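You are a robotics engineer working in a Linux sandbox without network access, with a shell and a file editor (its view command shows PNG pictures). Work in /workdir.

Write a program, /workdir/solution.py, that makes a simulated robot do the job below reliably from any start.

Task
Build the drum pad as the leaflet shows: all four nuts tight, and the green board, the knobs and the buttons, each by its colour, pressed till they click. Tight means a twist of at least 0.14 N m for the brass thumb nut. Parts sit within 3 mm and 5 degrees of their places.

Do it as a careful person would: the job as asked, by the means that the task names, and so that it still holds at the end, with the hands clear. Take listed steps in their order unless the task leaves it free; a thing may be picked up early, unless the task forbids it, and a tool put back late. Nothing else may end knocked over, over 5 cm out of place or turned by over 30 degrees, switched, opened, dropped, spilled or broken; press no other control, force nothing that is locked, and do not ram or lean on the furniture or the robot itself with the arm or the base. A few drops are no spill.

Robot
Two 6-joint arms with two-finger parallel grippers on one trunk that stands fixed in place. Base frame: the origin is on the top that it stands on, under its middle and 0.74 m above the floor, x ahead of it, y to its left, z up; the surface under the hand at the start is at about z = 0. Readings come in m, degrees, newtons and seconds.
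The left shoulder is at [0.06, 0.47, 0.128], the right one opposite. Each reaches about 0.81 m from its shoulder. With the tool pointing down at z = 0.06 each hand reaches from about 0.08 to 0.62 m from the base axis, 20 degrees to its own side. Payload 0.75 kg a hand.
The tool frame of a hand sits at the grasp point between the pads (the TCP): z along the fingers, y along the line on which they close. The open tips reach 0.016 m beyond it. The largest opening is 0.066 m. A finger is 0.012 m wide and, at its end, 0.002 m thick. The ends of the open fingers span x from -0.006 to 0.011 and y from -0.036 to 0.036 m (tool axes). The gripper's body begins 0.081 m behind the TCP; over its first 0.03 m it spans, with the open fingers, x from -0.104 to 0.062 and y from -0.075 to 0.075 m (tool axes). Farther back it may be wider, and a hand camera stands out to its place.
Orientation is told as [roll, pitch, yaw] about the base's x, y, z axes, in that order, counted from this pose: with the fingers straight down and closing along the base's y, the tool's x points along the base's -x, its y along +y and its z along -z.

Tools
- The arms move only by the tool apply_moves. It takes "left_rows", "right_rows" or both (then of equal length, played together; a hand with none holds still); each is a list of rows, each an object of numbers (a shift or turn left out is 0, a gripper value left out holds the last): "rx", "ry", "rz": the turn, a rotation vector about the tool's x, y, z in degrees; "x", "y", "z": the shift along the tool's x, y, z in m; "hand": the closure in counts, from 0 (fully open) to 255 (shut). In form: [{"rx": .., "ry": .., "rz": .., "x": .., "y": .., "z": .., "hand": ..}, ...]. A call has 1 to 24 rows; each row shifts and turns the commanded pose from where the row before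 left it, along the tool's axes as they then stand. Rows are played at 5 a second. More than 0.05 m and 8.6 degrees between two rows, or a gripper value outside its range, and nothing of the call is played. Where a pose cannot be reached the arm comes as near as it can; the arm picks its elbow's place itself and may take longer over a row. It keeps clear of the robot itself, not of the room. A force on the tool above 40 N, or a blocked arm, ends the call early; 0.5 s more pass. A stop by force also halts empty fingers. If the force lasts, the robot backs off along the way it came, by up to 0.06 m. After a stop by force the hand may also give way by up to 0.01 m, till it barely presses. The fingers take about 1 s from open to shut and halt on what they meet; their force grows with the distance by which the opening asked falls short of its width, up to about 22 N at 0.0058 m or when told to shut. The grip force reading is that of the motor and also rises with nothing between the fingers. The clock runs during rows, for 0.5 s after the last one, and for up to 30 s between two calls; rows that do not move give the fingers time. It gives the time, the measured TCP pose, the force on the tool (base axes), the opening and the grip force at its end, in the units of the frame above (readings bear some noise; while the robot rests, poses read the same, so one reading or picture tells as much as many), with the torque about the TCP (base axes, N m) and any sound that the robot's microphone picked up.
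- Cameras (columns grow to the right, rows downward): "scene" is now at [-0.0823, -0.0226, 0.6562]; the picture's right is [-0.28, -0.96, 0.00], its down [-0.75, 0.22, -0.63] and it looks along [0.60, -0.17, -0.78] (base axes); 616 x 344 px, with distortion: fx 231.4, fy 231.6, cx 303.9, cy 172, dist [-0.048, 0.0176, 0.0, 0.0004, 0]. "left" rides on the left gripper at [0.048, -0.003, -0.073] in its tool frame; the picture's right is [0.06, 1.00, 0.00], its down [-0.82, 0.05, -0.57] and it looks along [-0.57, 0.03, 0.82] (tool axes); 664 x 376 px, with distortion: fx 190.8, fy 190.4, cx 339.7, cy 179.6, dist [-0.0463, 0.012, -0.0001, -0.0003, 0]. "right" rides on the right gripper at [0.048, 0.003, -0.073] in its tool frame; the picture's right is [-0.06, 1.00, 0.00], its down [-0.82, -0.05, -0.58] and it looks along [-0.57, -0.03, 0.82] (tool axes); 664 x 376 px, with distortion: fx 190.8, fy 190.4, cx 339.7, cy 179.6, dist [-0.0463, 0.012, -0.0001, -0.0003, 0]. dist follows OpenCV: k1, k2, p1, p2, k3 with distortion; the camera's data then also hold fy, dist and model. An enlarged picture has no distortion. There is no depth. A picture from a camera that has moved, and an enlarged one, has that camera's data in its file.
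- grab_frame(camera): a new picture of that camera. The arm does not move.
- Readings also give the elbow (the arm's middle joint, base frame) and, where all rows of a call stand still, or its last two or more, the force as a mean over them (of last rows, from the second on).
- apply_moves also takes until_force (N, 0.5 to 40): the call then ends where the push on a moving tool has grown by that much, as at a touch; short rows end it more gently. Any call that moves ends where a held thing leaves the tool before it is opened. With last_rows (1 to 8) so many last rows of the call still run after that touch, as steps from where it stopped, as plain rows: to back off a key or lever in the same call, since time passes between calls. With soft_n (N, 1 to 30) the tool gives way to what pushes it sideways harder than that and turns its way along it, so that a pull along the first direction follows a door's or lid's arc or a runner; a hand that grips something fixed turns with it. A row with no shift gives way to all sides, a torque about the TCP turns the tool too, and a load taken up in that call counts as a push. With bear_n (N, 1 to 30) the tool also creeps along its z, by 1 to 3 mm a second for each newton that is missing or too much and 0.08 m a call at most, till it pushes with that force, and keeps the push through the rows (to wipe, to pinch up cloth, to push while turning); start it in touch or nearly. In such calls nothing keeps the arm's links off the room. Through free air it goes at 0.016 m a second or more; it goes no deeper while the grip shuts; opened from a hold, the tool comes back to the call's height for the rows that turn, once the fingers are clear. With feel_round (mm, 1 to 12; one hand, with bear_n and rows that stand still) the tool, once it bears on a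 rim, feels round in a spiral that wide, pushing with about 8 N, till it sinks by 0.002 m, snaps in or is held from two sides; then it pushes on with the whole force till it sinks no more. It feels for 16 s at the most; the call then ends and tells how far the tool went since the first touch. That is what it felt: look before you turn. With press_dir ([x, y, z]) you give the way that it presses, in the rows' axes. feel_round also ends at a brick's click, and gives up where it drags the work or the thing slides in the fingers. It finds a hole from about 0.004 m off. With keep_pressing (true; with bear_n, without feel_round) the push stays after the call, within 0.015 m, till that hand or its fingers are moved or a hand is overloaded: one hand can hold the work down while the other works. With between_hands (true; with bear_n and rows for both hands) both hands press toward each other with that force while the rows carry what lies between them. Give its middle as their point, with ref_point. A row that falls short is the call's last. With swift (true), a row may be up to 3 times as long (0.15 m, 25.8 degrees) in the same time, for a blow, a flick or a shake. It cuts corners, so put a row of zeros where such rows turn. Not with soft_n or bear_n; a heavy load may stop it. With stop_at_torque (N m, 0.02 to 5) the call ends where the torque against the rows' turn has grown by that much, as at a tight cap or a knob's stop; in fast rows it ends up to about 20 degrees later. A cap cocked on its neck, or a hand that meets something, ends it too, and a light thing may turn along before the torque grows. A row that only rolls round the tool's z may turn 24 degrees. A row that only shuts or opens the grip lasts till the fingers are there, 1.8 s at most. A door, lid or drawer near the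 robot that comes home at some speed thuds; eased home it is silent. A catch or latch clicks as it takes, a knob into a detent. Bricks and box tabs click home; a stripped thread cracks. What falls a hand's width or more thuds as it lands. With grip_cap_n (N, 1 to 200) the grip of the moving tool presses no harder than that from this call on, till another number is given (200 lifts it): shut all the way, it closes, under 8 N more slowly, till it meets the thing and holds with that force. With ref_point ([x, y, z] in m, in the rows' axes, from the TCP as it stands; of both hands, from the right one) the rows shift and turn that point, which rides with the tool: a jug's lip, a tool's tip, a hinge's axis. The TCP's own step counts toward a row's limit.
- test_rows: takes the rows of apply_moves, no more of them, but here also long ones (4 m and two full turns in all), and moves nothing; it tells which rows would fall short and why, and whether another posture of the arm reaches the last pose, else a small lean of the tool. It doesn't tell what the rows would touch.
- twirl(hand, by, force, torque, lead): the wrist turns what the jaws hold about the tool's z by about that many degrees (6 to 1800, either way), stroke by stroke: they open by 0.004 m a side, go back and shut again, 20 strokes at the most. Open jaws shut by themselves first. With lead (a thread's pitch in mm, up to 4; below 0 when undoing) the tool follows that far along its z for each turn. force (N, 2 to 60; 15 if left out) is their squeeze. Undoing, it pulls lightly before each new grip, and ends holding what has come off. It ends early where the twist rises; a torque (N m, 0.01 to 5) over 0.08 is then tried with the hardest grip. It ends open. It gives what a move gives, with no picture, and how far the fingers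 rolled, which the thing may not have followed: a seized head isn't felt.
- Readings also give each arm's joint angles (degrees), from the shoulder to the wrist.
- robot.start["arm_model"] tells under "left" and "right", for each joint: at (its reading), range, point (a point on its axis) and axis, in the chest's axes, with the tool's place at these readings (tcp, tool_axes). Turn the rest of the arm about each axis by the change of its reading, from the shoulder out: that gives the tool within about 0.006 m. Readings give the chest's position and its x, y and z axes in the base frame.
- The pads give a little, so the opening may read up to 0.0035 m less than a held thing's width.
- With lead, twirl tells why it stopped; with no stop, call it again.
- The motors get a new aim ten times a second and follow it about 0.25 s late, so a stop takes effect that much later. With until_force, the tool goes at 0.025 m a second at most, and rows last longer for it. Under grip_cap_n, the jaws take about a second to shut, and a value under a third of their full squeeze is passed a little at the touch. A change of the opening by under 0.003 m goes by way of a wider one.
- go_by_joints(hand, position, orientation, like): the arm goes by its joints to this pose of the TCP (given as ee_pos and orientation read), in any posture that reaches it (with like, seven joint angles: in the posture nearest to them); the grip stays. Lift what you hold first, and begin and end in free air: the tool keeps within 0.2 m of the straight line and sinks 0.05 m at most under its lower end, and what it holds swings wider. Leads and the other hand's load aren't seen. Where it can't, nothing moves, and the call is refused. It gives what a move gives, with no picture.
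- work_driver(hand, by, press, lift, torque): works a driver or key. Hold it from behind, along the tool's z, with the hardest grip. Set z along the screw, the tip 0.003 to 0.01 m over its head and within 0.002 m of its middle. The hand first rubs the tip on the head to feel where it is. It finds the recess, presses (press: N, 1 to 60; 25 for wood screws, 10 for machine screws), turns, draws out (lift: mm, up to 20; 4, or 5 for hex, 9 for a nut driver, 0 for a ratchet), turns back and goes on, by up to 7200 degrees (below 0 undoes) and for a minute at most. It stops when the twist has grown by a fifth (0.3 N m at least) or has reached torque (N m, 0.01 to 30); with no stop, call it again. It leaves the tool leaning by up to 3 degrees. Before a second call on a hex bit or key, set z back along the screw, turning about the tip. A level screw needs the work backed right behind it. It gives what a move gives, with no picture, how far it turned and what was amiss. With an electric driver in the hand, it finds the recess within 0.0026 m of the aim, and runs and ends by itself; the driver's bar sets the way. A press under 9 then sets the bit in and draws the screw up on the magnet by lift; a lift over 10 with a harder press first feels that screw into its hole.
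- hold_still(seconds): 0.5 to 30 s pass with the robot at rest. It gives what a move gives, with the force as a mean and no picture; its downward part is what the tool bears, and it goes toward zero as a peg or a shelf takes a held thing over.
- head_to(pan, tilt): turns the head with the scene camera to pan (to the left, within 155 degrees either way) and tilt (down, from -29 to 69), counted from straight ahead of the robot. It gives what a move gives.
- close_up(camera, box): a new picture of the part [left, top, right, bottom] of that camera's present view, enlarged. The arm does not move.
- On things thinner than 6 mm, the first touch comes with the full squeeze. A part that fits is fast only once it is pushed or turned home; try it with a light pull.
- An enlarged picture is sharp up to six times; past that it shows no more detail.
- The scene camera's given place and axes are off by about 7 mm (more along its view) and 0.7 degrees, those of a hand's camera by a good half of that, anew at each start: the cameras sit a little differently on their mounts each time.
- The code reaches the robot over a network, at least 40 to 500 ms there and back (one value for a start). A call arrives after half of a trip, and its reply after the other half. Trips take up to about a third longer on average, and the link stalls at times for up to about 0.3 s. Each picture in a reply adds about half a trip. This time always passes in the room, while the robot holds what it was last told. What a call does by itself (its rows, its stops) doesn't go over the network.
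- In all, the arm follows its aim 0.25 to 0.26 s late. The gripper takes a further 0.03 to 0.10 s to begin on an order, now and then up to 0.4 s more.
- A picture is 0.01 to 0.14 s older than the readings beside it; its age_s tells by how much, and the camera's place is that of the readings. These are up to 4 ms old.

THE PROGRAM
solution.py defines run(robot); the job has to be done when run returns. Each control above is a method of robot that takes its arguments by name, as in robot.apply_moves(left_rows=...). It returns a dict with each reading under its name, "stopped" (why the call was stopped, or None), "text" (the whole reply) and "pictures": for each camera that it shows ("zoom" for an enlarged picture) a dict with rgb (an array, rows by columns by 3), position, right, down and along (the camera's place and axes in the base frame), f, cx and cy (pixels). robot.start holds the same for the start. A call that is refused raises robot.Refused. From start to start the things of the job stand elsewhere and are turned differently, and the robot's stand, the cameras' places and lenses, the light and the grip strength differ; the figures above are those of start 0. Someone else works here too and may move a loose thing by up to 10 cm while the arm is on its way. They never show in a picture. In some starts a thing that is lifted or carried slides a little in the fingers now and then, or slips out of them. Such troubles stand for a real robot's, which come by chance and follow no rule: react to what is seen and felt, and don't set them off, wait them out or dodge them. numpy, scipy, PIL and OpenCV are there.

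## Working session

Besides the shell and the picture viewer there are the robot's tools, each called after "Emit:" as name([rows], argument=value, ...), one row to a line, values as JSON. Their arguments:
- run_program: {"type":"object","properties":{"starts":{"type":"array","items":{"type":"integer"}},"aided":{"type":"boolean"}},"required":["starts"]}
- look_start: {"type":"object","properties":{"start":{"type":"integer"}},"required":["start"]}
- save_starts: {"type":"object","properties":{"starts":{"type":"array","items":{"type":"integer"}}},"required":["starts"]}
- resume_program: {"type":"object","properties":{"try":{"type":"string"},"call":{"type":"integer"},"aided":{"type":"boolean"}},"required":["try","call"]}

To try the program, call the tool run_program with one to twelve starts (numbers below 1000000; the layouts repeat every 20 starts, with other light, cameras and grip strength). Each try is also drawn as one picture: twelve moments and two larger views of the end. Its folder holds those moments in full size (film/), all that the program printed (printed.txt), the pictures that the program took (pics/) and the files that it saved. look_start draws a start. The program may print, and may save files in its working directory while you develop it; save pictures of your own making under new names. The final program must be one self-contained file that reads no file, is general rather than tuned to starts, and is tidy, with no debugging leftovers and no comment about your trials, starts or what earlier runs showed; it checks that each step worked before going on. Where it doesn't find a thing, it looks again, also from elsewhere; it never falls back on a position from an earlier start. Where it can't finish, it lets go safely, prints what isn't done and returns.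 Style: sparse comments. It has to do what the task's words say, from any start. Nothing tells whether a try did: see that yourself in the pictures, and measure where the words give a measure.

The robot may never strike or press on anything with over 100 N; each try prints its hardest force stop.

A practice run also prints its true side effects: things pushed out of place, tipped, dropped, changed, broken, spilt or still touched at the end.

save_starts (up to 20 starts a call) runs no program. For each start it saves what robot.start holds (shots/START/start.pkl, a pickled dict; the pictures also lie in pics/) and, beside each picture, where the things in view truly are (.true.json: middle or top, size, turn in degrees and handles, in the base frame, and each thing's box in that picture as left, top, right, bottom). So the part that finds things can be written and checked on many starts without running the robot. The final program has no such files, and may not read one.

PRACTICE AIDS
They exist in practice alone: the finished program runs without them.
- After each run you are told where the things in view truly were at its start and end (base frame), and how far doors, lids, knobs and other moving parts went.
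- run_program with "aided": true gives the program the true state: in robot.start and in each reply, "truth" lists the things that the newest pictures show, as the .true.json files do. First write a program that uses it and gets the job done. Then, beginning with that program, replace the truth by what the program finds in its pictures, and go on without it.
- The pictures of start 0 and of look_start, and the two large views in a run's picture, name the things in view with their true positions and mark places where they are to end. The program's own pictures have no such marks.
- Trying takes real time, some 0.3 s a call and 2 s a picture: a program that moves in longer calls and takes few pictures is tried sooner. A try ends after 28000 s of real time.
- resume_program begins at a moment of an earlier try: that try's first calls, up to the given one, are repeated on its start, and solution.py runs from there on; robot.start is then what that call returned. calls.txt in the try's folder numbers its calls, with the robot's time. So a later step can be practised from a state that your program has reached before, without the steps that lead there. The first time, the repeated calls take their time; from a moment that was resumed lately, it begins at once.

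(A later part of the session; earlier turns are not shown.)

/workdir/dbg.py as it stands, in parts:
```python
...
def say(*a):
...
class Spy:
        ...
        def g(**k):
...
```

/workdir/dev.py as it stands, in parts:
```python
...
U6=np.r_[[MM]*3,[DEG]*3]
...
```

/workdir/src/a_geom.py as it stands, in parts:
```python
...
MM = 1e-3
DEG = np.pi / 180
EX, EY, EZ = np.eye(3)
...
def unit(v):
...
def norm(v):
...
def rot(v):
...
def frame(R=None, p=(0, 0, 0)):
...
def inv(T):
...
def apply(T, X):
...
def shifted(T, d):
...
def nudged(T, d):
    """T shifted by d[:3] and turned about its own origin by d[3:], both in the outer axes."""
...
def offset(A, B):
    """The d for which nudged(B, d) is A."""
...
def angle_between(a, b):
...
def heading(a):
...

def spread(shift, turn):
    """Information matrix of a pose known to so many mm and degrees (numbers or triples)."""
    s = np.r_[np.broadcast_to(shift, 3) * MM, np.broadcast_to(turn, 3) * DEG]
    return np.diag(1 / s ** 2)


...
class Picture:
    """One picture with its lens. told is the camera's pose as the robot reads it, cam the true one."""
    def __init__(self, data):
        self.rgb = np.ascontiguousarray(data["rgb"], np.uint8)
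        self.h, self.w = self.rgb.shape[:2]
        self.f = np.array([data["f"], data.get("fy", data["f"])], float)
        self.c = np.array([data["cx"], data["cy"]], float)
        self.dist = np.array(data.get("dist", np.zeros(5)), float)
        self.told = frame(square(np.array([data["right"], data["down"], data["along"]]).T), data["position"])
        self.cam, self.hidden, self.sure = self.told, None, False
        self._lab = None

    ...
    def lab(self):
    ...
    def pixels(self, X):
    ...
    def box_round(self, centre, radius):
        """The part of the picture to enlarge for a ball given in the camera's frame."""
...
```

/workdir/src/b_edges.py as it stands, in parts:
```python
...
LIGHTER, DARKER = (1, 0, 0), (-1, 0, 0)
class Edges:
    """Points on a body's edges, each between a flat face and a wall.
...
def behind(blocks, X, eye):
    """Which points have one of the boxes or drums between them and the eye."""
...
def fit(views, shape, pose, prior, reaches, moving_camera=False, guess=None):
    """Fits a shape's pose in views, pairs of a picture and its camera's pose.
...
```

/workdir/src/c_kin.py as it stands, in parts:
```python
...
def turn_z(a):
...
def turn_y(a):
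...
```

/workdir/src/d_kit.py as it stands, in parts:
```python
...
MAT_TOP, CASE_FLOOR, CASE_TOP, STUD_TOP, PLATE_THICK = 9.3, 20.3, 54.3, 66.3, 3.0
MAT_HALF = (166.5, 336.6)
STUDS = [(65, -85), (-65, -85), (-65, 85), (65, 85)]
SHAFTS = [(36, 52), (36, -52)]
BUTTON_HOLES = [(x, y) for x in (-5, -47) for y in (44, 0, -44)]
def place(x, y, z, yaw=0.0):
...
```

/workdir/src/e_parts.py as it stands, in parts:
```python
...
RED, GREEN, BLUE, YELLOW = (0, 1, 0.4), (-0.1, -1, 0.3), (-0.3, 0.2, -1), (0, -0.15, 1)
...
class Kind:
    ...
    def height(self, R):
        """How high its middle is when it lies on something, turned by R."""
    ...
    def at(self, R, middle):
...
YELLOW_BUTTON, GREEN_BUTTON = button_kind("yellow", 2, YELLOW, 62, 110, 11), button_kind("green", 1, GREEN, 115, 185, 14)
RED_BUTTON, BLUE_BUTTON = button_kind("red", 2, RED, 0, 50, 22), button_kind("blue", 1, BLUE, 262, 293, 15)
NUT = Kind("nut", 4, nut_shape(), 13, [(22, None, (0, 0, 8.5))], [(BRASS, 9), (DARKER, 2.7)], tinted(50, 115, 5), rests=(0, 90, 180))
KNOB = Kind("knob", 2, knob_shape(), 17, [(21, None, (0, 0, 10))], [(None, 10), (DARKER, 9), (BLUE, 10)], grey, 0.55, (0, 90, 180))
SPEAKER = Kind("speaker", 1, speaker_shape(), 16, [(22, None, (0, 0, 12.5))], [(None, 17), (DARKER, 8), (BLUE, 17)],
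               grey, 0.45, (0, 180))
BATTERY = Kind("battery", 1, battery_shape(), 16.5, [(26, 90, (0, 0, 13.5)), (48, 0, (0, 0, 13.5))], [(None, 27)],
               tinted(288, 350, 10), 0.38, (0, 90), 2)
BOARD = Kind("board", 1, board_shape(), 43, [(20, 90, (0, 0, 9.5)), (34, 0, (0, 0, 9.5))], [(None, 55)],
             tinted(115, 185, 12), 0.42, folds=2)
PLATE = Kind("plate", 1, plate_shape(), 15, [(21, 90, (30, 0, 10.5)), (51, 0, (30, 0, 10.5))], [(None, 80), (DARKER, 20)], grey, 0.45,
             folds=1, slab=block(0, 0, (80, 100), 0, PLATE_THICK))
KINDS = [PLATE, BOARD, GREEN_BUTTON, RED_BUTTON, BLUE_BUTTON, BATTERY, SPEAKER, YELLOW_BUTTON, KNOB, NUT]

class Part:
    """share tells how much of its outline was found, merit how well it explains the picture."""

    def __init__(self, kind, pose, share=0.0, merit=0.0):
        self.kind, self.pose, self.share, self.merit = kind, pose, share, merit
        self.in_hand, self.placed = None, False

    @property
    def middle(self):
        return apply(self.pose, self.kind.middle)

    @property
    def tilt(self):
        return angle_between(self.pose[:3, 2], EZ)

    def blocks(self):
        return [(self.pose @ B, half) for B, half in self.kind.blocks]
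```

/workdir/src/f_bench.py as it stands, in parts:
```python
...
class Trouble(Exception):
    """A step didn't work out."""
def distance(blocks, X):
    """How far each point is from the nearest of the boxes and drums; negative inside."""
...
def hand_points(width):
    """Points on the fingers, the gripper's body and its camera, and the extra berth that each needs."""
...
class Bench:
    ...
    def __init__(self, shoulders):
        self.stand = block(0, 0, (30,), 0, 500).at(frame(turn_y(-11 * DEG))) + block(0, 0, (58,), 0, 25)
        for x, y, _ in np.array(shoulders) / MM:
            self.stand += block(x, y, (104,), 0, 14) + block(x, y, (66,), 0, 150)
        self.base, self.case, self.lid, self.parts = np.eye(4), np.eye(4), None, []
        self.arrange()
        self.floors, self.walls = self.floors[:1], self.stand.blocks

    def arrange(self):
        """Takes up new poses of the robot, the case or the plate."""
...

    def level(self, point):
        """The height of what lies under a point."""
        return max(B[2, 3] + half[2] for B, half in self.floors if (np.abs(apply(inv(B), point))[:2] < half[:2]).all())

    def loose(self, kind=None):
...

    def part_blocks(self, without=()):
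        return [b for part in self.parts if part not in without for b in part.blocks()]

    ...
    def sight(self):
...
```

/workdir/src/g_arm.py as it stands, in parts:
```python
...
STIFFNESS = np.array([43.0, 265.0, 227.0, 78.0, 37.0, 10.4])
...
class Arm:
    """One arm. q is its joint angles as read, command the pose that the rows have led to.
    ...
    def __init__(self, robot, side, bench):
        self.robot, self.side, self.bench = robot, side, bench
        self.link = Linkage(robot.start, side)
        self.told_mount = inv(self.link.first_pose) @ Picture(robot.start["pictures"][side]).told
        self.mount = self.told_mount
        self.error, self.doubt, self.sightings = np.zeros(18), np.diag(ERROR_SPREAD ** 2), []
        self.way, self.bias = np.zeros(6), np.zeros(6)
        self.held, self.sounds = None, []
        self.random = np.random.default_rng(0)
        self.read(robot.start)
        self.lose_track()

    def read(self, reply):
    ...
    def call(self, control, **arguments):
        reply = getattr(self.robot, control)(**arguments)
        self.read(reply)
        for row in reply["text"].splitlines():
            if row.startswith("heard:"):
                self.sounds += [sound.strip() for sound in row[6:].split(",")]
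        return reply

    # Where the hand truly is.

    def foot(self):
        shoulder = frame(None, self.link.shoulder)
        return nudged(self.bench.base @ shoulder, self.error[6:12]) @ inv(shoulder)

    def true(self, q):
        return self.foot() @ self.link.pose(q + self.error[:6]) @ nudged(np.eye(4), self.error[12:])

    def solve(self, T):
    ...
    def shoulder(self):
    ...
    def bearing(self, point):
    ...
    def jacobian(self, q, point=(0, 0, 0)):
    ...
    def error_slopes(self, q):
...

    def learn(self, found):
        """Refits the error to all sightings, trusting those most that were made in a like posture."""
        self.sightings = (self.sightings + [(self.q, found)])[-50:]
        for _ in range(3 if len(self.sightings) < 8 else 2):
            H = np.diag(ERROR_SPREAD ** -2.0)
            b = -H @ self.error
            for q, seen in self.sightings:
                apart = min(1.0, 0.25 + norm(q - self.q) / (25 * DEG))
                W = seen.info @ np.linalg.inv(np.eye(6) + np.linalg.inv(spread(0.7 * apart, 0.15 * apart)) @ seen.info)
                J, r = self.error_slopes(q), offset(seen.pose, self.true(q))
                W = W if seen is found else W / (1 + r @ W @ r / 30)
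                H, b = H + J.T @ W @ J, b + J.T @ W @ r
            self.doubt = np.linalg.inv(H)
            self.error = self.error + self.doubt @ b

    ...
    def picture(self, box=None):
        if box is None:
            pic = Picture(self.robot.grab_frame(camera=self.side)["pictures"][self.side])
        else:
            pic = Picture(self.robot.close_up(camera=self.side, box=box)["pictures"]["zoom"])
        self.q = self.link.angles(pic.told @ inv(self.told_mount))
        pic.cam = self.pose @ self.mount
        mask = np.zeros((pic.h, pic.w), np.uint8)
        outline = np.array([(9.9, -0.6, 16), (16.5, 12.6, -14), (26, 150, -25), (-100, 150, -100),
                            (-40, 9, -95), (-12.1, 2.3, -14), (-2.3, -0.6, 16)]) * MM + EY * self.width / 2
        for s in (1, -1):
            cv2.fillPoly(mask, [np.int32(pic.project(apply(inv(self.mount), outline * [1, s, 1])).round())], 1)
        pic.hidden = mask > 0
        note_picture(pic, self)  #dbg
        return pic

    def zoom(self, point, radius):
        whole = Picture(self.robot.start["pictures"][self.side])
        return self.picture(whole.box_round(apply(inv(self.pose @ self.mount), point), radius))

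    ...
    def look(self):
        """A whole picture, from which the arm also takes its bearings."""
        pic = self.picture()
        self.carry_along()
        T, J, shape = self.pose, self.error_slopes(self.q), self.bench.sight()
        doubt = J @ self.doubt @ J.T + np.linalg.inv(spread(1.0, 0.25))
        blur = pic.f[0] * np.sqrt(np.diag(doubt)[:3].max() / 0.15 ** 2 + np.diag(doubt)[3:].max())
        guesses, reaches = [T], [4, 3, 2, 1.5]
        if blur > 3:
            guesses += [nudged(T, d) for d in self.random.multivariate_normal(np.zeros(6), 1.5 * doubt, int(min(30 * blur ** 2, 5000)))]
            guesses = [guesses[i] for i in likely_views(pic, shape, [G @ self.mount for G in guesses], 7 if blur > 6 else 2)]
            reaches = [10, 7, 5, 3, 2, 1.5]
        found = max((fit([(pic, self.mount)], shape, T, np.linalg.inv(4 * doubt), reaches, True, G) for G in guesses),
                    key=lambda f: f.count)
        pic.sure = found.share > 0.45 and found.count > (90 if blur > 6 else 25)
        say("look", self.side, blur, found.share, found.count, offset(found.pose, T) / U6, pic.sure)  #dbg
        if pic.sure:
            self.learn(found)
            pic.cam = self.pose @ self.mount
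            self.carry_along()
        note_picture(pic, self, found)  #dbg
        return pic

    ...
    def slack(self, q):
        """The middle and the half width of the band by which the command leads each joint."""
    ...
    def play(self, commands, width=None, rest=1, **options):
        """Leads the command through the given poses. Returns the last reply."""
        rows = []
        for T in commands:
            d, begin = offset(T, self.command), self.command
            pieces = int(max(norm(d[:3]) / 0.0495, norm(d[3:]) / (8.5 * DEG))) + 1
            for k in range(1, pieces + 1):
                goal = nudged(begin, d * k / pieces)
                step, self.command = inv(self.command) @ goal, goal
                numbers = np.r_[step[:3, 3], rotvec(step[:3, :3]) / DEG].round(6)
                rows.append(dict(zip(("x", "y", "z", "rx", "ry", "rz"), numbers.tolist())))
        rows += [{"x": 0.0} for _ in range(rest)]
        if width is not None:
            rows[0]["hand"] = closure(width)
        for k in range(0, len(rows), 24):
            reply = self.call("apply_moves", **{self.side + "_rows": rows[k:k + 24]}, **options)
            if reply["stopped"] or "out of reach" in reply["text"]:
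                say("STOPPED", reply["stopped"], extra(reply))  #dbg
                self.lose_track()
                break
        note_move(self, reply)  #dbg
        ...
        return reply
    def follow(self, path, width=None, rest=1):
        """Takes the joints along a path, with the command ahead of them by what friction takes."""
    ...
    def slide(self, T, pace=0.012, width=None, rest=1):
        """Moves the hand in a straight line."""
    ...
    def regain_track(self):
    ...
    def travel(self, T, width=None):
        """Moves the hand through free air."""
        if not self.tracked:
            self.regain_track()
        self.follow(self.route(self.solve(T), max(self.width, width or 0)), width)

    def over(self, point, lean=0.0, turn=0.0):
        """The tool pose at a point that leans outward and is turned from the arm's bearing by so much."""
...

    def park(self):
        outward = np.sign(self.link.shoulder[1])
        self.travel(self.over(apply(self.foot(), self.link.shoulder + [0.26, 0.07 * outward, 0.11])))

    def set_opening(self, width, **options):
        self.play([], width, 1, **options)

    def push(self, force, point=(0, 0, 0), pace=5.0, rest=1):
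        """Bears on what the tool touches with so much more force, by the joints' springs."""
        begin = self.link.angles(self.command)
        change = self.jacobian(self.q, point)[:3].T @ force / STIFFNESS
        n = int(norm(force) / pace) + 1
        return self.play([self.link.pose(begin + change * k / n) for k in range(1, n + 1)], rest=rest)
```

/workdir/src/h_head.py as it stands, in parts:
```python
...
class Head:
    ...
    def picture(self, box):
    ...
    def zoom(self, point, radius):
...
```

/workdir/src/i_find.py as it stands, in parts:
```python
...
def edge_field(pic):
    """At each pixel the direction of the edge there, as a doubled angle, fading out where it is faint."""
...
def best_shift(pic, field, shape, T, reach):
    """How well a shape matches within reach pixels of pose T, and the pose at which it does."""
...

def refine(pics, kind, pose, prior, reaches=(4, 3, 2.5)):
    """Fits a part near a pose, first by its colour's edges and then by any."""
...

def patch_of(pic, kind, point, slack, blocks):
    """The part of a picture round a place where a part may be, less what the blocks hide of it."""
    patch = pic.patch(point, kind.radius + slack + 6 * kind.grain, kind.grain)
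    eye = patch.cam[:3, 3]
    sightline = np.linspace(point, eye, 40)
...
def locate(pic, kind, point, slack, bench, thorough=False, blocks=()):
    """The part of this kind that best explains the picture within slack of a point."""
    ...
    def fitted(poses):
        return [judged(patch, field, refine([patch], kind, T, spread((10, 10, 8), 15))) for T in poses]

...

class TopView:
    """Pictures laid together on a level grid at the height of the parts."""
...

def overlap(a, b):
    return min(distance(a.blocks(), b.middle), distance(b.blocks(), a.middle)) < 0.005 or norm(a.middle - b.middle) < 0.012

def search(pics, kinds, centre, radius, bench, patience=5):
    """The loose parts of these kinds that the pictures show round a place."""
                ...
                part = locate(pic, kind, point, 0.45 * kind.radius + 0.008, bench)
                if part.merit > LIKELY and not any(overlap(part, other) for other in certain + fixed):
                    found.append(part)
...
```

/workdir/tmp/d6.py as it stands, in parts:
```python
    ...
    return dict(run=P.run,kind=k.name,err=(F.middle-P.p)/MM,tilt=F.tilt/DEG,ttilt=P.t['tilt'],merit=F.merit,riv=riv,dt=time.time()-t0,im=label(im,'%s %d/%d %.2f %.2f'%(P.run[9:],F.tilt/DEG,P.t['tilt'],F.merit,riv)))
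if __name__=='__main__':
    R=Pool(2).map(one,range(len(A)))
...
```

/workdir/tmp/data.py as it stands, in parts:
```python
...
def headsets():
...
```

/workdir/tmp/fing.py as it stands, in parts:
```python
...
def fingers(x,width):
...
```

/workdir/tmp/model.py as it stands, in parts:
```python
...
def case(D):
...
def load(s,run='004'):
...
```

View /workdir/tmp/a.png

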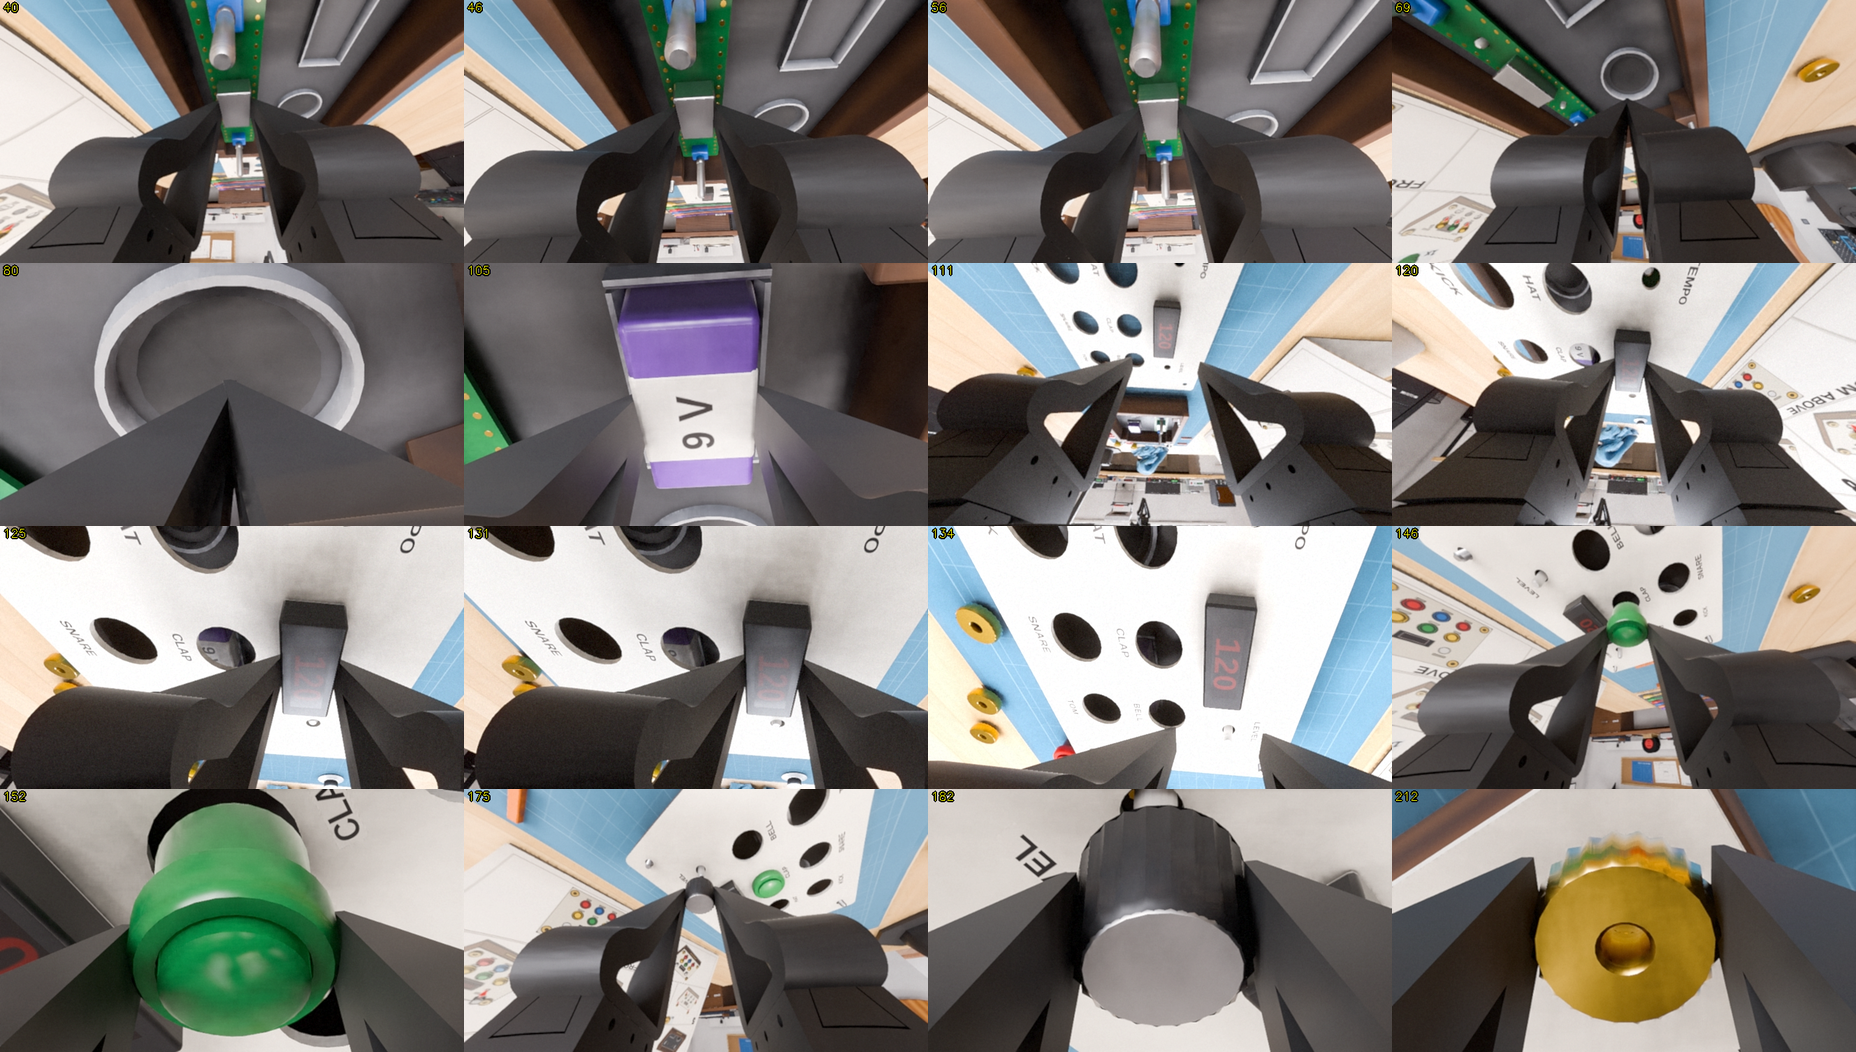

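```bash
cd /workdir; python3 - <<'E'
s=open('src/a_geom.py').read()
s=s.replace('''def spread(shift, turn):
    """Information matrix of a pose known to so many mm and degrees (numbers or triples)."""
    s = np.r_[np.broadcast_to(shift, 3) * MM, np.broadcast_to(turn, 3) * DEG]
    return np.diag(1 / s ** 2)
''','''def spread(shift, turn, axes=np.eye(3)):
    """Information matrix of a pose known to so many mm and degrees (numbers or triples)."""
    scaled = np.kron(np.eye(2), axes) / np.r_[np.broadcast_to(shift, 3) * MM, np.broadcast_to(turn, 3) * DEG]
    return scaled @ scaled.T
''')
open('src/a_geom.py','w').write(s)

s=open('src/i_find.py').read()
s=s.replace('''def patch_of(pic, kind, point, slack, blocks):
    """The part of a picture round a place where a part may be, less what the blocks hide of it."""
    patch = pic.patch(point, kind.radius + slack + 6 * kind.grain, kind.grain)
''','''def patch_of(pic, kind, point, slack, blocks, detail=1.0):
    """The part of a picture round a place where a part may be, less what the blocks hide of it."""
    patch = pic.patch(point, kind.radius + slack + 6 * kind.grain, kind.grain / detail)
''')
s=s.replace("refine([patch], kind, T, spread((10, 10, 8), 15))","refine(patch, kind, T, spread((10, 10, 8 if thorough or kind.folds else 2), 15))")
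a=s.index('def refine(');b=s.index('def patch_of')
s=s[:a]+'''def refine(pic, kind, pose, prior, blocks=()):
    """Fits a part near a pose, first by its colour's edges and then by any."""
    views, centre, cover = [(pic, pic.cam)], frame(None, kind.middle), Edges(blocks=blocks).at(inv(pose))
    rough = fit(views, (kind.shape + cover).at(inv(centre)), pose @ centre, prior, [4, 3, 2.5])
    found = fit(views, (kind.plain + cover).at(inv(centre)), pose @ centre, prior, [2, 1.5, 1.5], guess=rough.pose)
    return Part(kind, found.pose @ inv(centre), found.share * found.count / (found.count + 10))


'''+s[b:]
a=s.index('class TopView')
s=s[:a]+'''def rested(pic, part, bench):
    """Refits a part in more detail, as lying still on the bench if it nearly does."""
    kind, R = part.kind, part.pose[:3, :3]
    slant = min(np.array(kind.rests) * DEG - part.tilt, key=abs)
    lies = abs(slant) < (3 if kind.folds else 11) * DEG
    pose = kind.at(rot(unit(np.cross(EZ, R[:, 2])) * slant * lies) @ R, part.middle)
    steps = np.linspace(-5, 5, 51)[:, None] * MM * unit(part.middle - pic.cam[:3, 3])
    gaps = np.abs(distance(bench.floors, apply(pose, kind.corners) + steps[:, None]).min(1))
    touches = gaps.min() < 0.2 * MM
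    prior = spread((3, 3, pic.height_doubt / MM if touches else 3), (0.5, 0.5, 5) if lies and not kind.folds else 5)
    patch = patch_of(pic, kind, part.middle, 0.004, bench.walls, 1.7)
    return refine(patch, kind, shifted(pose, steps[gaps.argmin()] * touches), prior).pose


def near_pose(pic, kind, poses, prior, blocks=(), slack=0.006):
    """The part as found within slack of one of these poses."""
    patch = patch_of(pic, kind, apply(poses[0], kind.middle), slack, [])
    field = edge_field(patch)
    tries = [best_shift(patch, field, kind.shape + Edges(blocks=blocks).at(inv(T)), T, int(slack / kind.grain)) for T in poses]
    rough = max((refine(patch, kind, T, prior, blocks) for T in poses[:1] + [T for _, T in tries]), key=lambda part: part.merit)
    fine = refine(patch_of(pic, kind, rough.middle, 0.004, [], 1.7), kind, rough.pose, prior, blocks)
    return Part(kind, fine.pose, rough.merit)


'''+s[a:]
a=s.index('def overlap(');b=s.index('def search(')
s=s[:a].rstrip()+'''

    def clutter(self, bench):
        """Points that cover whatever large thing lies on the bare bench, at a guess of its height."""
        bare = (np.abs(self.grid[..., :2]) > np.add(MAT_HALF, 12) * MM).any(2)
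        odd = bare & (np.linalg.norm(self.lab[..., 1:] - np.median(self.lab[bare][:, 1:], 0), axis=2) > 13)
        depth = (ndimage.distance_transform_edt(ndimage.binary_closing(odd, iterations=3)) * self.grain)[::8, ::8]
        points = self.grid[::8, ::8] * [1, 1, 0] + EZ * np.minimum(depth + 0.015, 0.06)[..., None]
        points = points[depth > 0.02]
        return points[~behind(bench.walls, points * [1, 1, 0] + 0.01 * EZ, self.pics[0].cam[:3, 3])]


'''+s[b:]
s=s.replace("not any(overlap(part, other) for","not any(part.overlaps(other) for")
open('src/i_find.py','w').write(s)

s=open('src/e_parts.py').read()
a=s.index('class Part:');b=s.index('    @property\n    def middle')
s=s[:a]+'''class Part:
    """merit tells how well it explained its picture. in_hand is its pose in the tool's frame while it is held."""

    def __init__(self, kind, pose, merit=0.0):
        self.kind, self.pose, self.merit = kind, pose, merit
        self.in_hand, self.examined, self.placed = None, False, False

'''+s[b:]+'''
    def overlaps(self, other):
        inside = min(distance(self.blocks(), other.middle), distance(other.blocks(), self.middle))
        return inside < 0.005 or norm(self.middle - other.middle) < 0.015
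'''
s=s.replace("[(22, None, (0, 0, 12.5))], [(None, 17), (DARKER, 8), (BLUE, 17)],\n               grey, 0.45, (0, 180))","[(22, None, (0, 0, 12.5)), (40, None, (0, 0, 2))],\n               [(None, 17), (DARKER, 8), (BLUE, 17)], grey, 0.45, (0, 124, 180))")
open('src/e_parts.py','w').write(s)

s=open('src/f_bench.py').read()
s=s.replace("        self.arrange()\n        self.floors,","        self.clutter, self.sounds = np.zeros((0, 3)), []\n        self.arrange()\n        self.floors,")
s=s.replace('''    def part_blocks(self''','''    def take_in(self, seen):
        """Adds parts that were just seen, and drops the records that they outdate."""
        stale = [old for old in self.loose() if not any(old.overlaps(part) for part in seen)]
        self.parts = [old for old in self.parts if old in stale or old not in self.loose()] + seen
        for kind in {part.kind for part in seen}:
            apart = {old: min(norm(old.middle - part.middle) for part in seen if part.kind is kind) for old in stale if old.kind is kind}
            surplus = sum(part.kind is kind for part in self.parts) - kind.count
            for old in sorted(apart, key=apart.get)[:max(surplus, 0)]:
                self.parts.remove(old)

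    def listen(self, reply):
        for row in reply["text"].splitlines():
            if row.startswith("heard:"):
                self.sounds += [sound.strip() for sound in row[6:].split(",")]
        return reply

    def part_blocks(self''')
open('src/f_bench.py','w').write(s)

s=open('src/g_arm.py').read()
s=s.replace("        self.held, self.sounds = None, []\n","        self.held, self.parked, self.calibrated = None, False, False\n")
a=s.index('        reply = getattr(self.robot, control)');b=s.index('    # Where the hand truly is.')
s=s[:a]+'''        reply = self.bench.listen(getattr(self.robot, control)(**arguments))
        self.read(reply)
        return reply

'''+s[b:]
s=s.replace('Picture(self.robot.grab_frame(camera=self.side)["pictures"][self.side])','Picture(self.bench.listen(self.robot.grab_frame(camera=self.side))["pictures"][self.side])')
s=s.replace('Picture(self.robot.close_up(camera=self.side, box=box)["pictures"]["zoom"])','Picture(self.bench.listen(self.robot.close_up(camera=self.side, box=box))["pictures"]["zoom"])')
s=s.replace('''        self.told_mount = inv(self.link.first_pose) @ Picture(robot.start["pictures"][side]).told''','''        self.lens = Picture(robot.start["pictures"][side])
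        self.told_mount = inv(self.link.first_pose) @ self.lens.told''')
s=s.replace('''        whole = Picture(self.robot.start["pictures"][self.side])
        return self.picture(whole.box_round(''','''        return self.picture(self.lens.box_round(''')
s=s.replace('''    def learn(self, found):''','''    def pose_doubt(self):
        J = self.error_slopes(self.q)
        return J @ self.doubt @ J.T

    def learn(self, found):''')
s=s.replace('''        T, J, shape = self.pose, self.error_slopes(self.q), self.bench.sight()
        doubt = J @ self.doubt @ J.T + np.linalg.inv(spread(1.0, 0.25))''','''        T, shape = self.pose, self.bench.sight()
        doubt = self.pose_doubt() + np.linalg.inv(spread(1.0, 0.25))''')
s=s.replace("        pic.cam = self.pose @ self.mount\n        mask","        pic.cam, pic.height_doubt = self.pose @ self.mount, 0.4 * MM + 2 * np.sqrt(self.pose_doubt()[2, 2])\n        mask")
s=s.replace("            pieces = int(max(norm(d[:3]) / 0.0495, norm(d[3:]) / (8.5 * DEG))) + 1","            rolls = norm(d[:3]) + norm(np.cross(d[3:], T[:3, 2])) < 1e-9\n            pieces = int(max(norm(d[:3]) / 0.0495, norm(d[3:]) / ((23.9 if rolls else 8.5) * DEG))) + 1")
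s=s.replace('''        if not self.tracked:
            self.regain_track()
        self.follow(''','''        self.parked = False
        if not self.tracked:
            self.regain_track()
        self.follow(''')
a=s.index('    def park(self):')
s=s[:a]+'''    def park(self):
        if not self.parked:
            self.travel(self.over(apply(self.foot(), self.link.shoulder + [0.26, 0.07 * np.sign(self.link.shoulder[1]), 0.11])))
            self.parked = True

    def set_opening(self, width):
        self.play([], width)

    def rise(self, height, width=None):
        """Lifts the hand, leaning it outward as far as the arm's length demands."""
        if not self.tracked:
            self.regain_track()
        T = shifted(self.pose, EZ * height)
        across = heading(self.bearing(T[:3, 3]) - np.pi / 2)
        poses = [nudged(T, np.r_[0, 0, 0, across * lean * DEG]) for lean in (0, 1, 2, 4, 7)]
        self.slide(next((P for P in poses if self.solve(P)[2] > self.link.LOW[2]), poses[-1]), width=width)

    def roll(self, angle, **options):
        n = int(abs(angle) / (23.8 * DEG)) + 1
        return self.play([self.command @ frame(turn_z(angle * k / n)) for k in range(1, n + 1)], rest=0, **options)

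    def press(self, point, most, depth):
        """Bears down, by the shoulder alone and ever harder, until something is heard. Returns the force."""
        middle, half = self.slack(self.q)
        lever, heard, top = -self.jacobian(self.q, point)[2], len(self.bench.sounds), apply(self.pose, point)[2]
        lead = middle + self.bias + half * [0, 1, 0, 0, 0, 0]
        aim, force = self.q + lead, 0.0
        while force < most and len(self.bench.sounds) == heard and self.tracked and apply(self.pose, point)[2] > top - depth:
            aim[1] += (0.0012 if force < 7 else 0.003) / lever[1]
            force = max(0, (aim - lead - self.q)[1] * STIFFNESS[1] / lever[1])
            self.play([self.link.pose(aim + force * lever / STIFFNESS * [0, 0, 1, 1, 1, 0])])
            say("  press", force, apply(self.pose, point) / MM, self.force)  #dbg
        return force
'''
open('src/g_arm.py','w').write(s)

s=open('src/h_head.py').read()
s+='''
    def find_case(self):
        """Follows the case, which can slide on the mat."""
        bench = self.bench
        pic = self.zoom(bench.case[:3, 3] + 0.05 * EZ, 0.11)
        shape = (bench.work + Edges(blocks=bench.part_blocks())).at(inv(bench.case))
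        for span in (0, 12, 30):
            guesses = {(x * span, y * span, a * span / 3) for x in (-1, 0, 1) for y in (-1, 0, 1) for a in (-1, 0, 1)}
            found = max((fit([(pic, pic.cam)], shape, bench.case, spread((30, 30, 0.01), (0.01, 0.01, 10)), [12, 8, 5, 3, 2, 1.5],
                             guess=bench.case @ place(x, y, 0, yaw)) for x, y, yaw in guesses), key=lambda f: f.count)
            say("case", found.share, offset(found.pose, np.eye(4)) / U6)  #dbg
            if found.share > 0.6:
                bench.move_case(found.pose @ inv(bench.case))
                return
'''
open('src/h_head.py','w').write(s)
s=open('src/f_bench.py').read()
s=s.replace('''    def level(self''','''    def move_case(self, change):
        self.case, self.lid = change @ self.case, None if self.lid is None else change @ self.lid
        for part in self.parts:
            if part.placed:
                part.pose = change @ part.pose
        self.arrange()

    def level(self''')
open('src/f_bench.py','w').write(s)
s=open('src/a_geom.py').read()
s=s.replace("self.cam, self.hidden, self.sure = self.told, None, False","self.cam, self.hidden, self.sure, self.height_doubt = self.told, None, False, MM")
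open('src/a_geom.py','w').write(s)
E
cat > src/j_plan.py <<'E'


# ---------------------------------------------------------------- choosing grips

PAD = np.array([3, 0, 12]) * MM
HOVER = 0.045
SET_DOWN_LEANS = np.arange(-33, 46, 3) * DEG


def cheapest(options, further):
    """The best of some pairs of a cost and a choice, where a further cost is dear to work out."""
    best = (np.inf, None)
    for cost, choice in sorted(options, key=lambda option: option[0]):
        if cost >= best[0]:
            break
        best = min(best, (cost + further(choice), choice), key=lambda option: option[0])
    return best


def raised(T, height):
    """A tool pose drawn back upward, but only along the faces of its fingers."""
    return shifted(T, unit(EZ - T[:3, 1] * T[2, 1]) * height)


def strain(arm, T, hover):
    """The cost of a pose for the arm's joints."""
    q, above = arm.solve(T), arm.solve(raised(T, hover))
    leeway = min(arm.leeway(q), arm.leeway(above)) / DEG
    if leeway < 1 or norm(q - above) > 40 * DEG:
        return np.inf
    q = np.abs(q) / DEG
    return max(0, 20 - leeway) / 10 + (q[3] / 50) ** 2 + max(0, 30 - q[4]) / 10 + (q[5] / 110) ** 2


def crowding(T, width, bench, part):
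    """The cost of how near the open hand comes to other things on its way down to a pose."""
    points, berth = hand_points(width)
    X = np.array([apply(raised(T, height), points) for height in (0, 0.012, 0.03)])
    room = (distance(bench.walls + bench.part_blocks([part]), X) - berth).min() / MM
    if room < 0 or (distance(bench.floors, X[0]) - berth).min() < 0:
        return np.inf
    apart = bench.clutter[:, None] - X[0][berth > 0.002]
    sunk = apart[..., 2][np.linalg.norm(apart[..., :2], axis=2) < 0.025].max(initial=-0.01) / MM + 10
    return max(0, 7 - room) ** 2 / 12 + sunk / 8


def grip_pose(point, turn, lean):
    """The tool's pose in a part's frame."""
    return frame(turn_z(turn) @ turn_y(np.pi - lean), point) @ frame(None, -PAD)


def way_in(arm, part, in_hand, width, seat):
    """The cost and the tool pose with which an arm best brings a held part to its seat."""
    n, pose = part.kind.folds or 24, seat.pose(arm.bench)
    poses = [pose @ frame(turn_z(2 * np.pi * k / n)) @ inv(in_hand) for k in range(n)]
    return cheapest([(strain(arm, T, seat.entry + 0.018), T) for T in poses], lambda T: crowding(T, width + 0.009, arm.bench, part))


def falls_to(kind, in_hand, lean):
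    """The lean of the tool that matches how a held part comes to rest, when it is let go at this lean."""
    while True:
        leans = lean + np.array([0, -3, 3]) * DEG
        k = np.argmin([kind.height(turn_y(np.pi - a) @ in_hand[:3, :3]) for a in leans])
        if k == 0:
            return lean
        lean = leans[k]


def righting(kind, in_hand):
    """The cost and the tool's lean with which a held part is set down most nearly upright, and its tilt then."""
    options = [(np.inf, 0, 0)]
    for lean in SET_DOWN_LEANS:
        low, high = (falls_to(kind, in_hand, lean + d * DEG) for d in (-12, 12))
        if abs(low - high) < 7 * DEG and abs(low - lean) < 31 * DEG:
            tilt = angle_between(turn_y(np.pi - low) @ in_hand[:3, 2], EZ)
            options.append((5 * tilt + ((low - lean) / (12 * DEG)) ** 2 + ((lean - 6 * DEG) / (36 * DEG)) ** 4, lean, tilt))
    return min(options)


class Grip:
    def __init__(self, arm, pose, width, spare, key):
        self.arm, self.pose, self.width, self.opening, self.key = arm, pose, width, width + spare, key


def grips(arm, part):
    """The ways for an arm to take a part, each with its cost for the joints and the hold."""
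    for k, (width, turn, point) in enumerate(part.kind.grips):
        if turn is None:
            downhill = inv(part.pose)[:3, :3] @ (heading(arm.bearing(part.middle)) if part.tilt % np.pi < 0.1 else EZ)
            turns = np.arctan2(downhill[1], downhill[0]) + np.arange(18) * 20 * DEG
        else:
            turns = np.array([turn, turn + 180]) * DEG
        tips = np.array([(x, s * (width / 2 + 0.006), 0.016) for x in (-0.002, 0.0095) for s in (1, -1)])
        for lean in range(-180, 180, 5):
            for a in turns:
                T = part.pose @ grip_pose(point, a, lean * DEG)
                if T[2, 2] > -0.68 or abs(T[2, 1]) > 0.5:
                    continue
                cost = strain(arm, T, HOVER) + 2 * k + (T[2, 1] / 0.35) ** 2 + ((-T[2, 0] - 0.15) / 0.55) ** 4
                if cost < np.inf:
                    lift = max(0, 1.5 * MM + max(arm.bench.level(tip) - tip[2] for tip in apply(T, tips)))
                    if lift < 0.005:
                        for spare, extra in ((0.012, 0), (0.006, 2)):
                            yield cost + extra + 200 * lift, Grip(arm, raised(T, lift), width, spare, (arm, k, lean))


def best_grip(arms, part, seat):
    """The grip that brings a part to its seat at least cost, if need be by setting it down on the way."""
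    bench, onward = arms[0].bench, {}

    def further(grip):
        if grip.key not in onward:
            arm, k, lean = grip.key
            _, turn, point = part.kind.grips[k]
            in_hand = inv(grip_pose(point, (turn or 0) * DEG, lean * DEG))
            cost, _, tilt = righting(part.kind, in_hand)
            staged = 8 + cost if tilt < max(part.tilt - 20 * DEG, 10 * DEG) else np.inf
            direct = way_in(arm, part, in_hand, grip.width, seat)[0] if -30 <= lean <= 40 else np.inf
            onward[grip.key] = min(staged, direct + ((lean - 13) / 20) ** 2)
        return onward[grip.key] + (crowding(grip.pose, grip.opening, bench, part) if onward[grip.key] < np.inf else 0)

    options = []
    for arm in arms:
        now = arm.pose
        there = norm(now[:3, 3] - part.middle) < 0.09
        for cost, grip in grips(arm, part):
            swing = norm(offset(grip.pose, now)[3:]) / (20 * DEG) if there else 1
            options.append((cost + min(swing, 1) + arm.parked, grip))
    cost, grip = cheapest(options, further)
    say("grip", part.kind.name, cost, grip and (grip.key[0].side, *grip.key[1:], round(onward[grip.key], 1), round(grip.opening - grip.width, 3)), grip and grip.arm.solve(grip.pose) / DEG)  #dbg
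    return grip


def way_down(arm, part, taker):
    """The tool pose for setting a held part on a free spot of the mat, from where taker can go on."""
    bench, kind = arm.bench, part.kind
    _, lean, tilt = righting(kind, part.in_hand)
    spots = np.array([(x, y, MAT_TOP) for x in range(-135, 140, 30) for y in range(-300, 301, 30)]) * MM
    room = distance(bench.walls + bench.floors[2:] + bench.part_blocks([part]), spots + 0.008 * EZ) - kind.radius
    far = sum(np.maximum(np.linalg.norm((spots - a.shoulder)[:, :2], axis=1) - 0.5, 0) for a in {arm, arm if tilt > 0.3 else taker})
    costs = 40 * far + 3 * np.linalg.norm(spots - part.middle, axis=1) + (np.maximum(0.05 - room, 0) / 0.02) ** 2
    options = []
    for k in np.argsort(np.where(room > 0.012, costs, np.inf))[:25]:
        for turn in np.arange(-150, 151, 30) * DEG:
            T = arm.over(spots[k], lean, turn)
            pose = T @ part.in_hand
            T = shifted(T, spots[k] + EZ * kind.height(pose[:3, :3]) - apply(pose, kind.middle))
            options.append((costs[k] + strain(arm, T, HOVER), (T, turn)))

    def further(choice):
        T, turn = choice
        cost = crowding(T, arm.width + 0.014, bench, part)
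        if tilt < 0.3 or cost == np.inf:
            return cost
        again = [arm.over(apply(T, PAD), a * DEG, turn + np.pi * ((a > 0) == (lean > 0))) @ frame(None, -PAD) for a in (42, -30)]
        return cost + cheapest([(strain(arm, P, HOVER), P) for P in again], lambda P: crowding(P, arm.width + 0.014, bench, part))[0]

    cost, choice = cheapest(options, further)
    say("way down", cost, lean / DEG, tilt / DEG, choice and choice[0][:3, 3] / MM, choice and arm.solve(choice[0]) / DEG)  #dbg
    if choice is None:
        raise Trouble("there is no room to set the %s down" % kind.name)
    return choice[0]
E
cat > src/k_job.py <<'E'


# ---------------------------------------------------------------- the job

class Seat:
    """Where a part belongs, in mm. It meets its guides at entry above there, and is lowered to drop.

    snap is the greatest force with which it may be pressed home.
    """

    def __init__(self, kind, label, x, y, z, entry, drop, snap=0, in_lid=False):
        self.kind, self.label, self.place, self.snap, self.in_lid = kind, label, place(x, y, z), snap, in_lid
        self.entry, self.drop = entry * MM, drop * MM

    def pose(self, bench):
        return (shifted(bench.lid, -EZ * bench.lid[2, 3]) if self.in_lid else bench.case) @ self.place


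def side_name(y):
    return "left" if y > 0 else "right" if y < 0 else "middle"


BUTTON_KINDS = [YELLOW_BUTTON, GREEN_BUTTON, YELLOW_BUTTON, RED_BUTTON, BLUE_BUTTON, RED_BUTTON]
SEATS = [Seat(BOARD, "green board", 36, 0, 27.4, 8, 2, snap=20),
         Seat(SPEAKER, "loudspeaker", -29.85, 40, 20.6, 6, -1),
         Seat(BATTERY, "battery", -29.85, -37.9, 20.6, 7, -1),
         Seat(PLATE, "top plate", 0, 0, CASE_TOP, 13, -1),
         *(Seat(NUT, "%s %s nut" % ("back" if x > 0 else "front", side_name(y)), x, y, 62.3, 4.2, -1.5) for x, y in STUDS[::-1]),
         *(Seat(kind, "%s %s" % (side_name(y), kind.name), x, y, 41.5, 16, 3, snap=20, in_lid=True)
           for kind, (x, y) in zip(BUTTON_KINDS, BUTTON_HOLES)),
         *(Seat(KNOB, side_name(y) + " knob", x, y, 60, 11, 3, snap=8) for x, y in SHAFTS)]
E
cat > tmp/p1.py <<'E'
from data import *
import time,itertools
from multiprocessing import Pool
class Rb:
    def __init__(s,st):s.start=st
def one(i):
    L,pics,T,b=list(itertools.islice(headsets(),i,i+1))[0];out=[L.run]
    fn='F%d.pkl'%i
    if not os.path.exists(fn):
        F=search(pics,KINDS,np.array([-.03,-.03,.02]),.5,b);R=[]
        for k,p,t in T:
            P=max(pics,key=lambda P:np.minimum(P.pixels(p),[P.w,P.h]-P.pixels(p)).min())
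            if t['tilt']<3 or t['tilt']>177:Rm=turn_z((t['yaw']+90)*DEG)@turn_y(t['tilt']*DEG)
            else:Rm=locate(P,k,p,.006,b,True).pose[:3,:3]
            R.append((KINDS.index(k),k.at(Rm,p)))
            if not any(f.kind is k and norm(f.middle-p)<.016 for f in F):out.append('MISS '+k.name)
        pickle.dump(R,open(fn,'wb'))
    b.parts=[Part(KINDS[k],T) for k,T in pickle.load(open(fn,'rb'))]
    b.clutter=TopView(pics,np.array([-.03,-.03,.02]),.5).clutter(b)
    arms=[Arm(Rb(L.start),s,b) for s in('left','right')];arms[0].parked=True
    for seat in SEATS:
        taker=min(arms,key=lambda a:norm(a.shoulder-seat.place[:3,3]))
        part=min(b.loose(seat.kind),key=lambda p:norm(p.middle-taker.shoulder));s=seat.kind.name[:4]
        for _ in range(4):
            t0=time.time();g=best_grip(arms,part,seat)
            if g is None:s+=' NONE %s %d'%((part.middle/MM).round(),part.tilt/DEG);break
            for a in arms:a.parked=a is not g.arm
            ih=inv(g.pose)@part.pose;c,T=way_in(g.arm,part,ih,g.width,seat) if -30<=g.key[2]<=40 else (np.inf,None)
            s+=' %s%s%d'%(g.arm.side[0].upper(),'*'*g.key[1]+'!'*(g.opening-g.width<.01),g.key[2])+('(%.0fs)'%(time.time()-t0) if time.time()-t0>2 else '')
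            if c<8:break
            part.in_hand=ih;g.arm.width=g.width
            try:T=way_down(g.arm,part,taker)
            except Trouble:s+=' NODOWN';break
            _,lean,tilt=righting(part.kind,ih);P=T@ih;Rm=rot(T[:3,1]*(lean-falls_to(part.kind,ih,lean)))@P[:3,:3];m=apply(P,part.kind.middle);m[2]=MAT_TOP*MM+part.kind.height(Rm)
            part.pose=part.kind.at(Rm,m);part.in_hand=None;s+='>w%d,t%d@%d,%d'%(lean/DEG,part.tilt/DEG,m[0]/MM,m[1]/MM)
        part.pose=seat.pose(b);part.placed=True;out.append(s)
        if seat.kind is PLATE:b.parts.remove(part);b.lid=part.pose;b.arrange()
    return ' | '.join(out)
if __name__=='__main__':print('\n'.join(Pool(2).map(one,range(18))))
E
cd tmp; time python3 p1.py
```

```text
009_start12 | boar R15 | spea R20 | batt R10 | plat L5 | nut L150>w45,t90@-135,150 L60>w45,t0@-135,60 L15 | nut L15 | nut L10 | nut L15 | yell L-135>w-33,t78@-135,150 L55>w45,t0@-135,150 L0(3s) | gree L10(4s) | yell R0(3s) | red  L5(5s) | blue R5(2s) | red  R0(3s) | knob R25 | knob R15
009_start16 | boar R15 | spea R25 | batt R10 | plat L*15 | nut L15 | nut L15 | nut R60>w45,t0@-135,-180 R15 | nut R60(2s)>w45,t0@-135,-29 R15 | yell R10(3s) | gree R5(3s) | yell R0(3s) | red  R10(3s) | blue R0(2s) | red  R0(3s) | knob R25 | knob R15
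009_start18 | boar R10 | spea R20 | batt R10 | plat L*10 | nut L15 | nut L15 | nut L15 | nut L25 | yell R145>w45,t79@-135,-240 R55>w45,t0@-135,0 R10(7s) | gree R0(3s) | yell R0(3s) | red  R-135>w-33,t78@-135,-180 R55>w45,t0@-135,0 R5(5s) | blue R145>w45,t79@-135,-270 R55>w45,t0@-135,-270 R0(2s) | red  R0(2s) | knob R15 | knob R15
009_start5 | boar R15 | spea R20 | batt R*10 | plat L5 | nut L15 | nut L15 | nut L15 | nut L15 | yell L30(4s)>w27,t0@-135,-60 L0(4s) | gree R10(4s) | yell R0(2s) | red  L10(4s) | blue L-135>w-33,t78@-135,150 L55>w45,t0@-135,150 L0(3s) | red  R0(3s) | knob R25 | knob R15
009_start6 | boar R15 | spea R20 | batt R10 | plat L5 | nut L15 | nut L-55(2s)>w-33,t0@-135,59 L15 | nut L15 | nut L15 | yell R15(3s)>w14,t0@-135,-60 L0(5s) | gree R10(4s) | yell R0(2s) | red  R10(4s) | blue R45>w39,t0@-135,-60 R5(6s) | red  R0(3s) | knob R25 | knob R15
009_start9 | boar R15 | spea R20 | batt R35 | plat L5 | nut L5 | nut L15 | nut L15 | nut R-55>w-33,t0@-134,-119 R15 | yell R15(3s)>w14,t0@-135,-60 L0(5s) | gree R10(3s) | yell R0(2s) | red  R15(3s)>w14,t0@-135,-60 L0(6s) | blue R5(2s) | red  R0(2s) | knob R25 | knob R15
019_start40 | boar R10 | spea R10 | batt R15 | plat L*30 | nut L15 | nut L30 | nut L30 | nut R5 | yell R5(2s) | gree R0(3s) | yell R0(3s) | red  R0(2s) | blue R0(2s) | red  R0(3s) | knob R15 | knob R15
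019_start41 | boar R*30 | spea R20 | batt R10 | plat L5 | nut L15 | nut L15 | nut L15 | nut L20 | yell L25(3s)>w24,t0@-135,-30 L0(4s) | gree R10(3s) | yell R0(2s) | red  L10(4s) | blue R5 | red  R0(2s) | knob R25 | knob R15
019_start42 | boar R15 | spea R20 | batt R*-20 | plat L5 | nut L15 | nut L15 | nut L15 | nut L15 | yell R15(4s)>w14,t0@-135,-60 L0(4s) | gree L10(3s) | yell R0(2s) | red  R145>w45,t79@-135,-150 R55>w45,t0@-135,-60 L0(4s) | blue R5(2s) | red  R0(3s) | knob R25 | knob R15
019_start43 | boar R15 | spea R10 | batt R10 | plat L*20 | nut L15 | nut L15 | nut L-135>w-33,t90@-135,150 L60>w45,t0@-135,-30 L20 | nut R15 | yell R10(2s) | gree R5(3s) | yell R0(3s) | red  R10(3s) | blue R0(2s) | red  R0(2s) | knob R25 | knob R15
019_start44 | boar R5 | spea R10 | batt R10 | plat L*15 | nut L10 | nut L15 | nut L25 | nut R20 | yell R0(2s) | gree R0(3s) | yell R0(2s) | red  R0(3s) | blue R0(3s) | red  R0(3s) | knob R15 | knob R15
019_start47 | boar R15 | spea R20 | batt R*60>w45,t0@-135,180 L10 | plat L5 | nut L15 | nut L15 | nut L15 | nut L20 | yell R15(3s)>w14,t0@-135,-30 L0(4s) | gree R10(3s) | yell R0(2s) | red  L5(4s) | blue R5(2s) | red  R0(3s) | knob R25 | knob R15
019_start48 | boar R15 | spea R15 | batt R10 | plat L5 | nut L15 | nut L15 | nut L15 | nut L20 | yell R15(3s)>w14,t0@-135,-30 L0(5s) | gree R5(3s) | yell R0(3s) | red  R10(3s) | blue R0(2s) | red  R0(3s) | knob R25 | knob R15
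019_start50 | boar R10 | spea R10 | batt R5 | plat L*30 | nut L15 | nut L10 | nut L30 | nut R15 | yell R5(3s) | gree R0(4s) | yell R0(3s) | red  R0(2s) | blue R0(2s) | red  R0(3s) | knob R15 | knob R15
019_start51 | boar R10 | spea R10 | batt R10 | plat L*20 | nut L15 | nut L10 | nut L25 | nut R15 | yell R0(2s) | gree R0(3s) | yell R0(3s) | red  R0(3s) | blue R0(3s) | red  R0(3s) | knob R15 | knob R15
019_start53 | boar R15 | spea R20 | batt R10 | plat L5 | nut L15 | nut L15 | nut L15 | nut L20 | yell L30(4s)>w27,t0@-135,-30 L0(4s) | gree R10(4s) | yell R145>w45,t79@75,-300 R55>w45,t0@75,-300 R0(3s) | red  L0(6s) | blue R5(3s) | red  R0(3s) | knob R25 | knob R15
019_start55 | boar R15 | spea R20 | batt R10 | plat L5 | nut L15 | nut L10 | nut L15 | nut L20 | yell L30(3s)>w27,t0@-135,-60 L0(4s) | gree R10(5s) | yell R0(3s) | red  L10(4s) | blue R5(2s) | red  R0(2s) | knob R25 | knob R15
019_start59 | boar R15 | spea R30 | batt R10 | plat L*15 | nut L10 | nut L25 | nut L15 | nut R15 | yell R10(2s) | gree R5(2s) | yell R0(2s) | red  R10(2s) | blue R0(2s) | red  R0(2s) | knob R20 | knob R15
real	5m20.426s
user	10m15.686s
sys	0m3.621s
```

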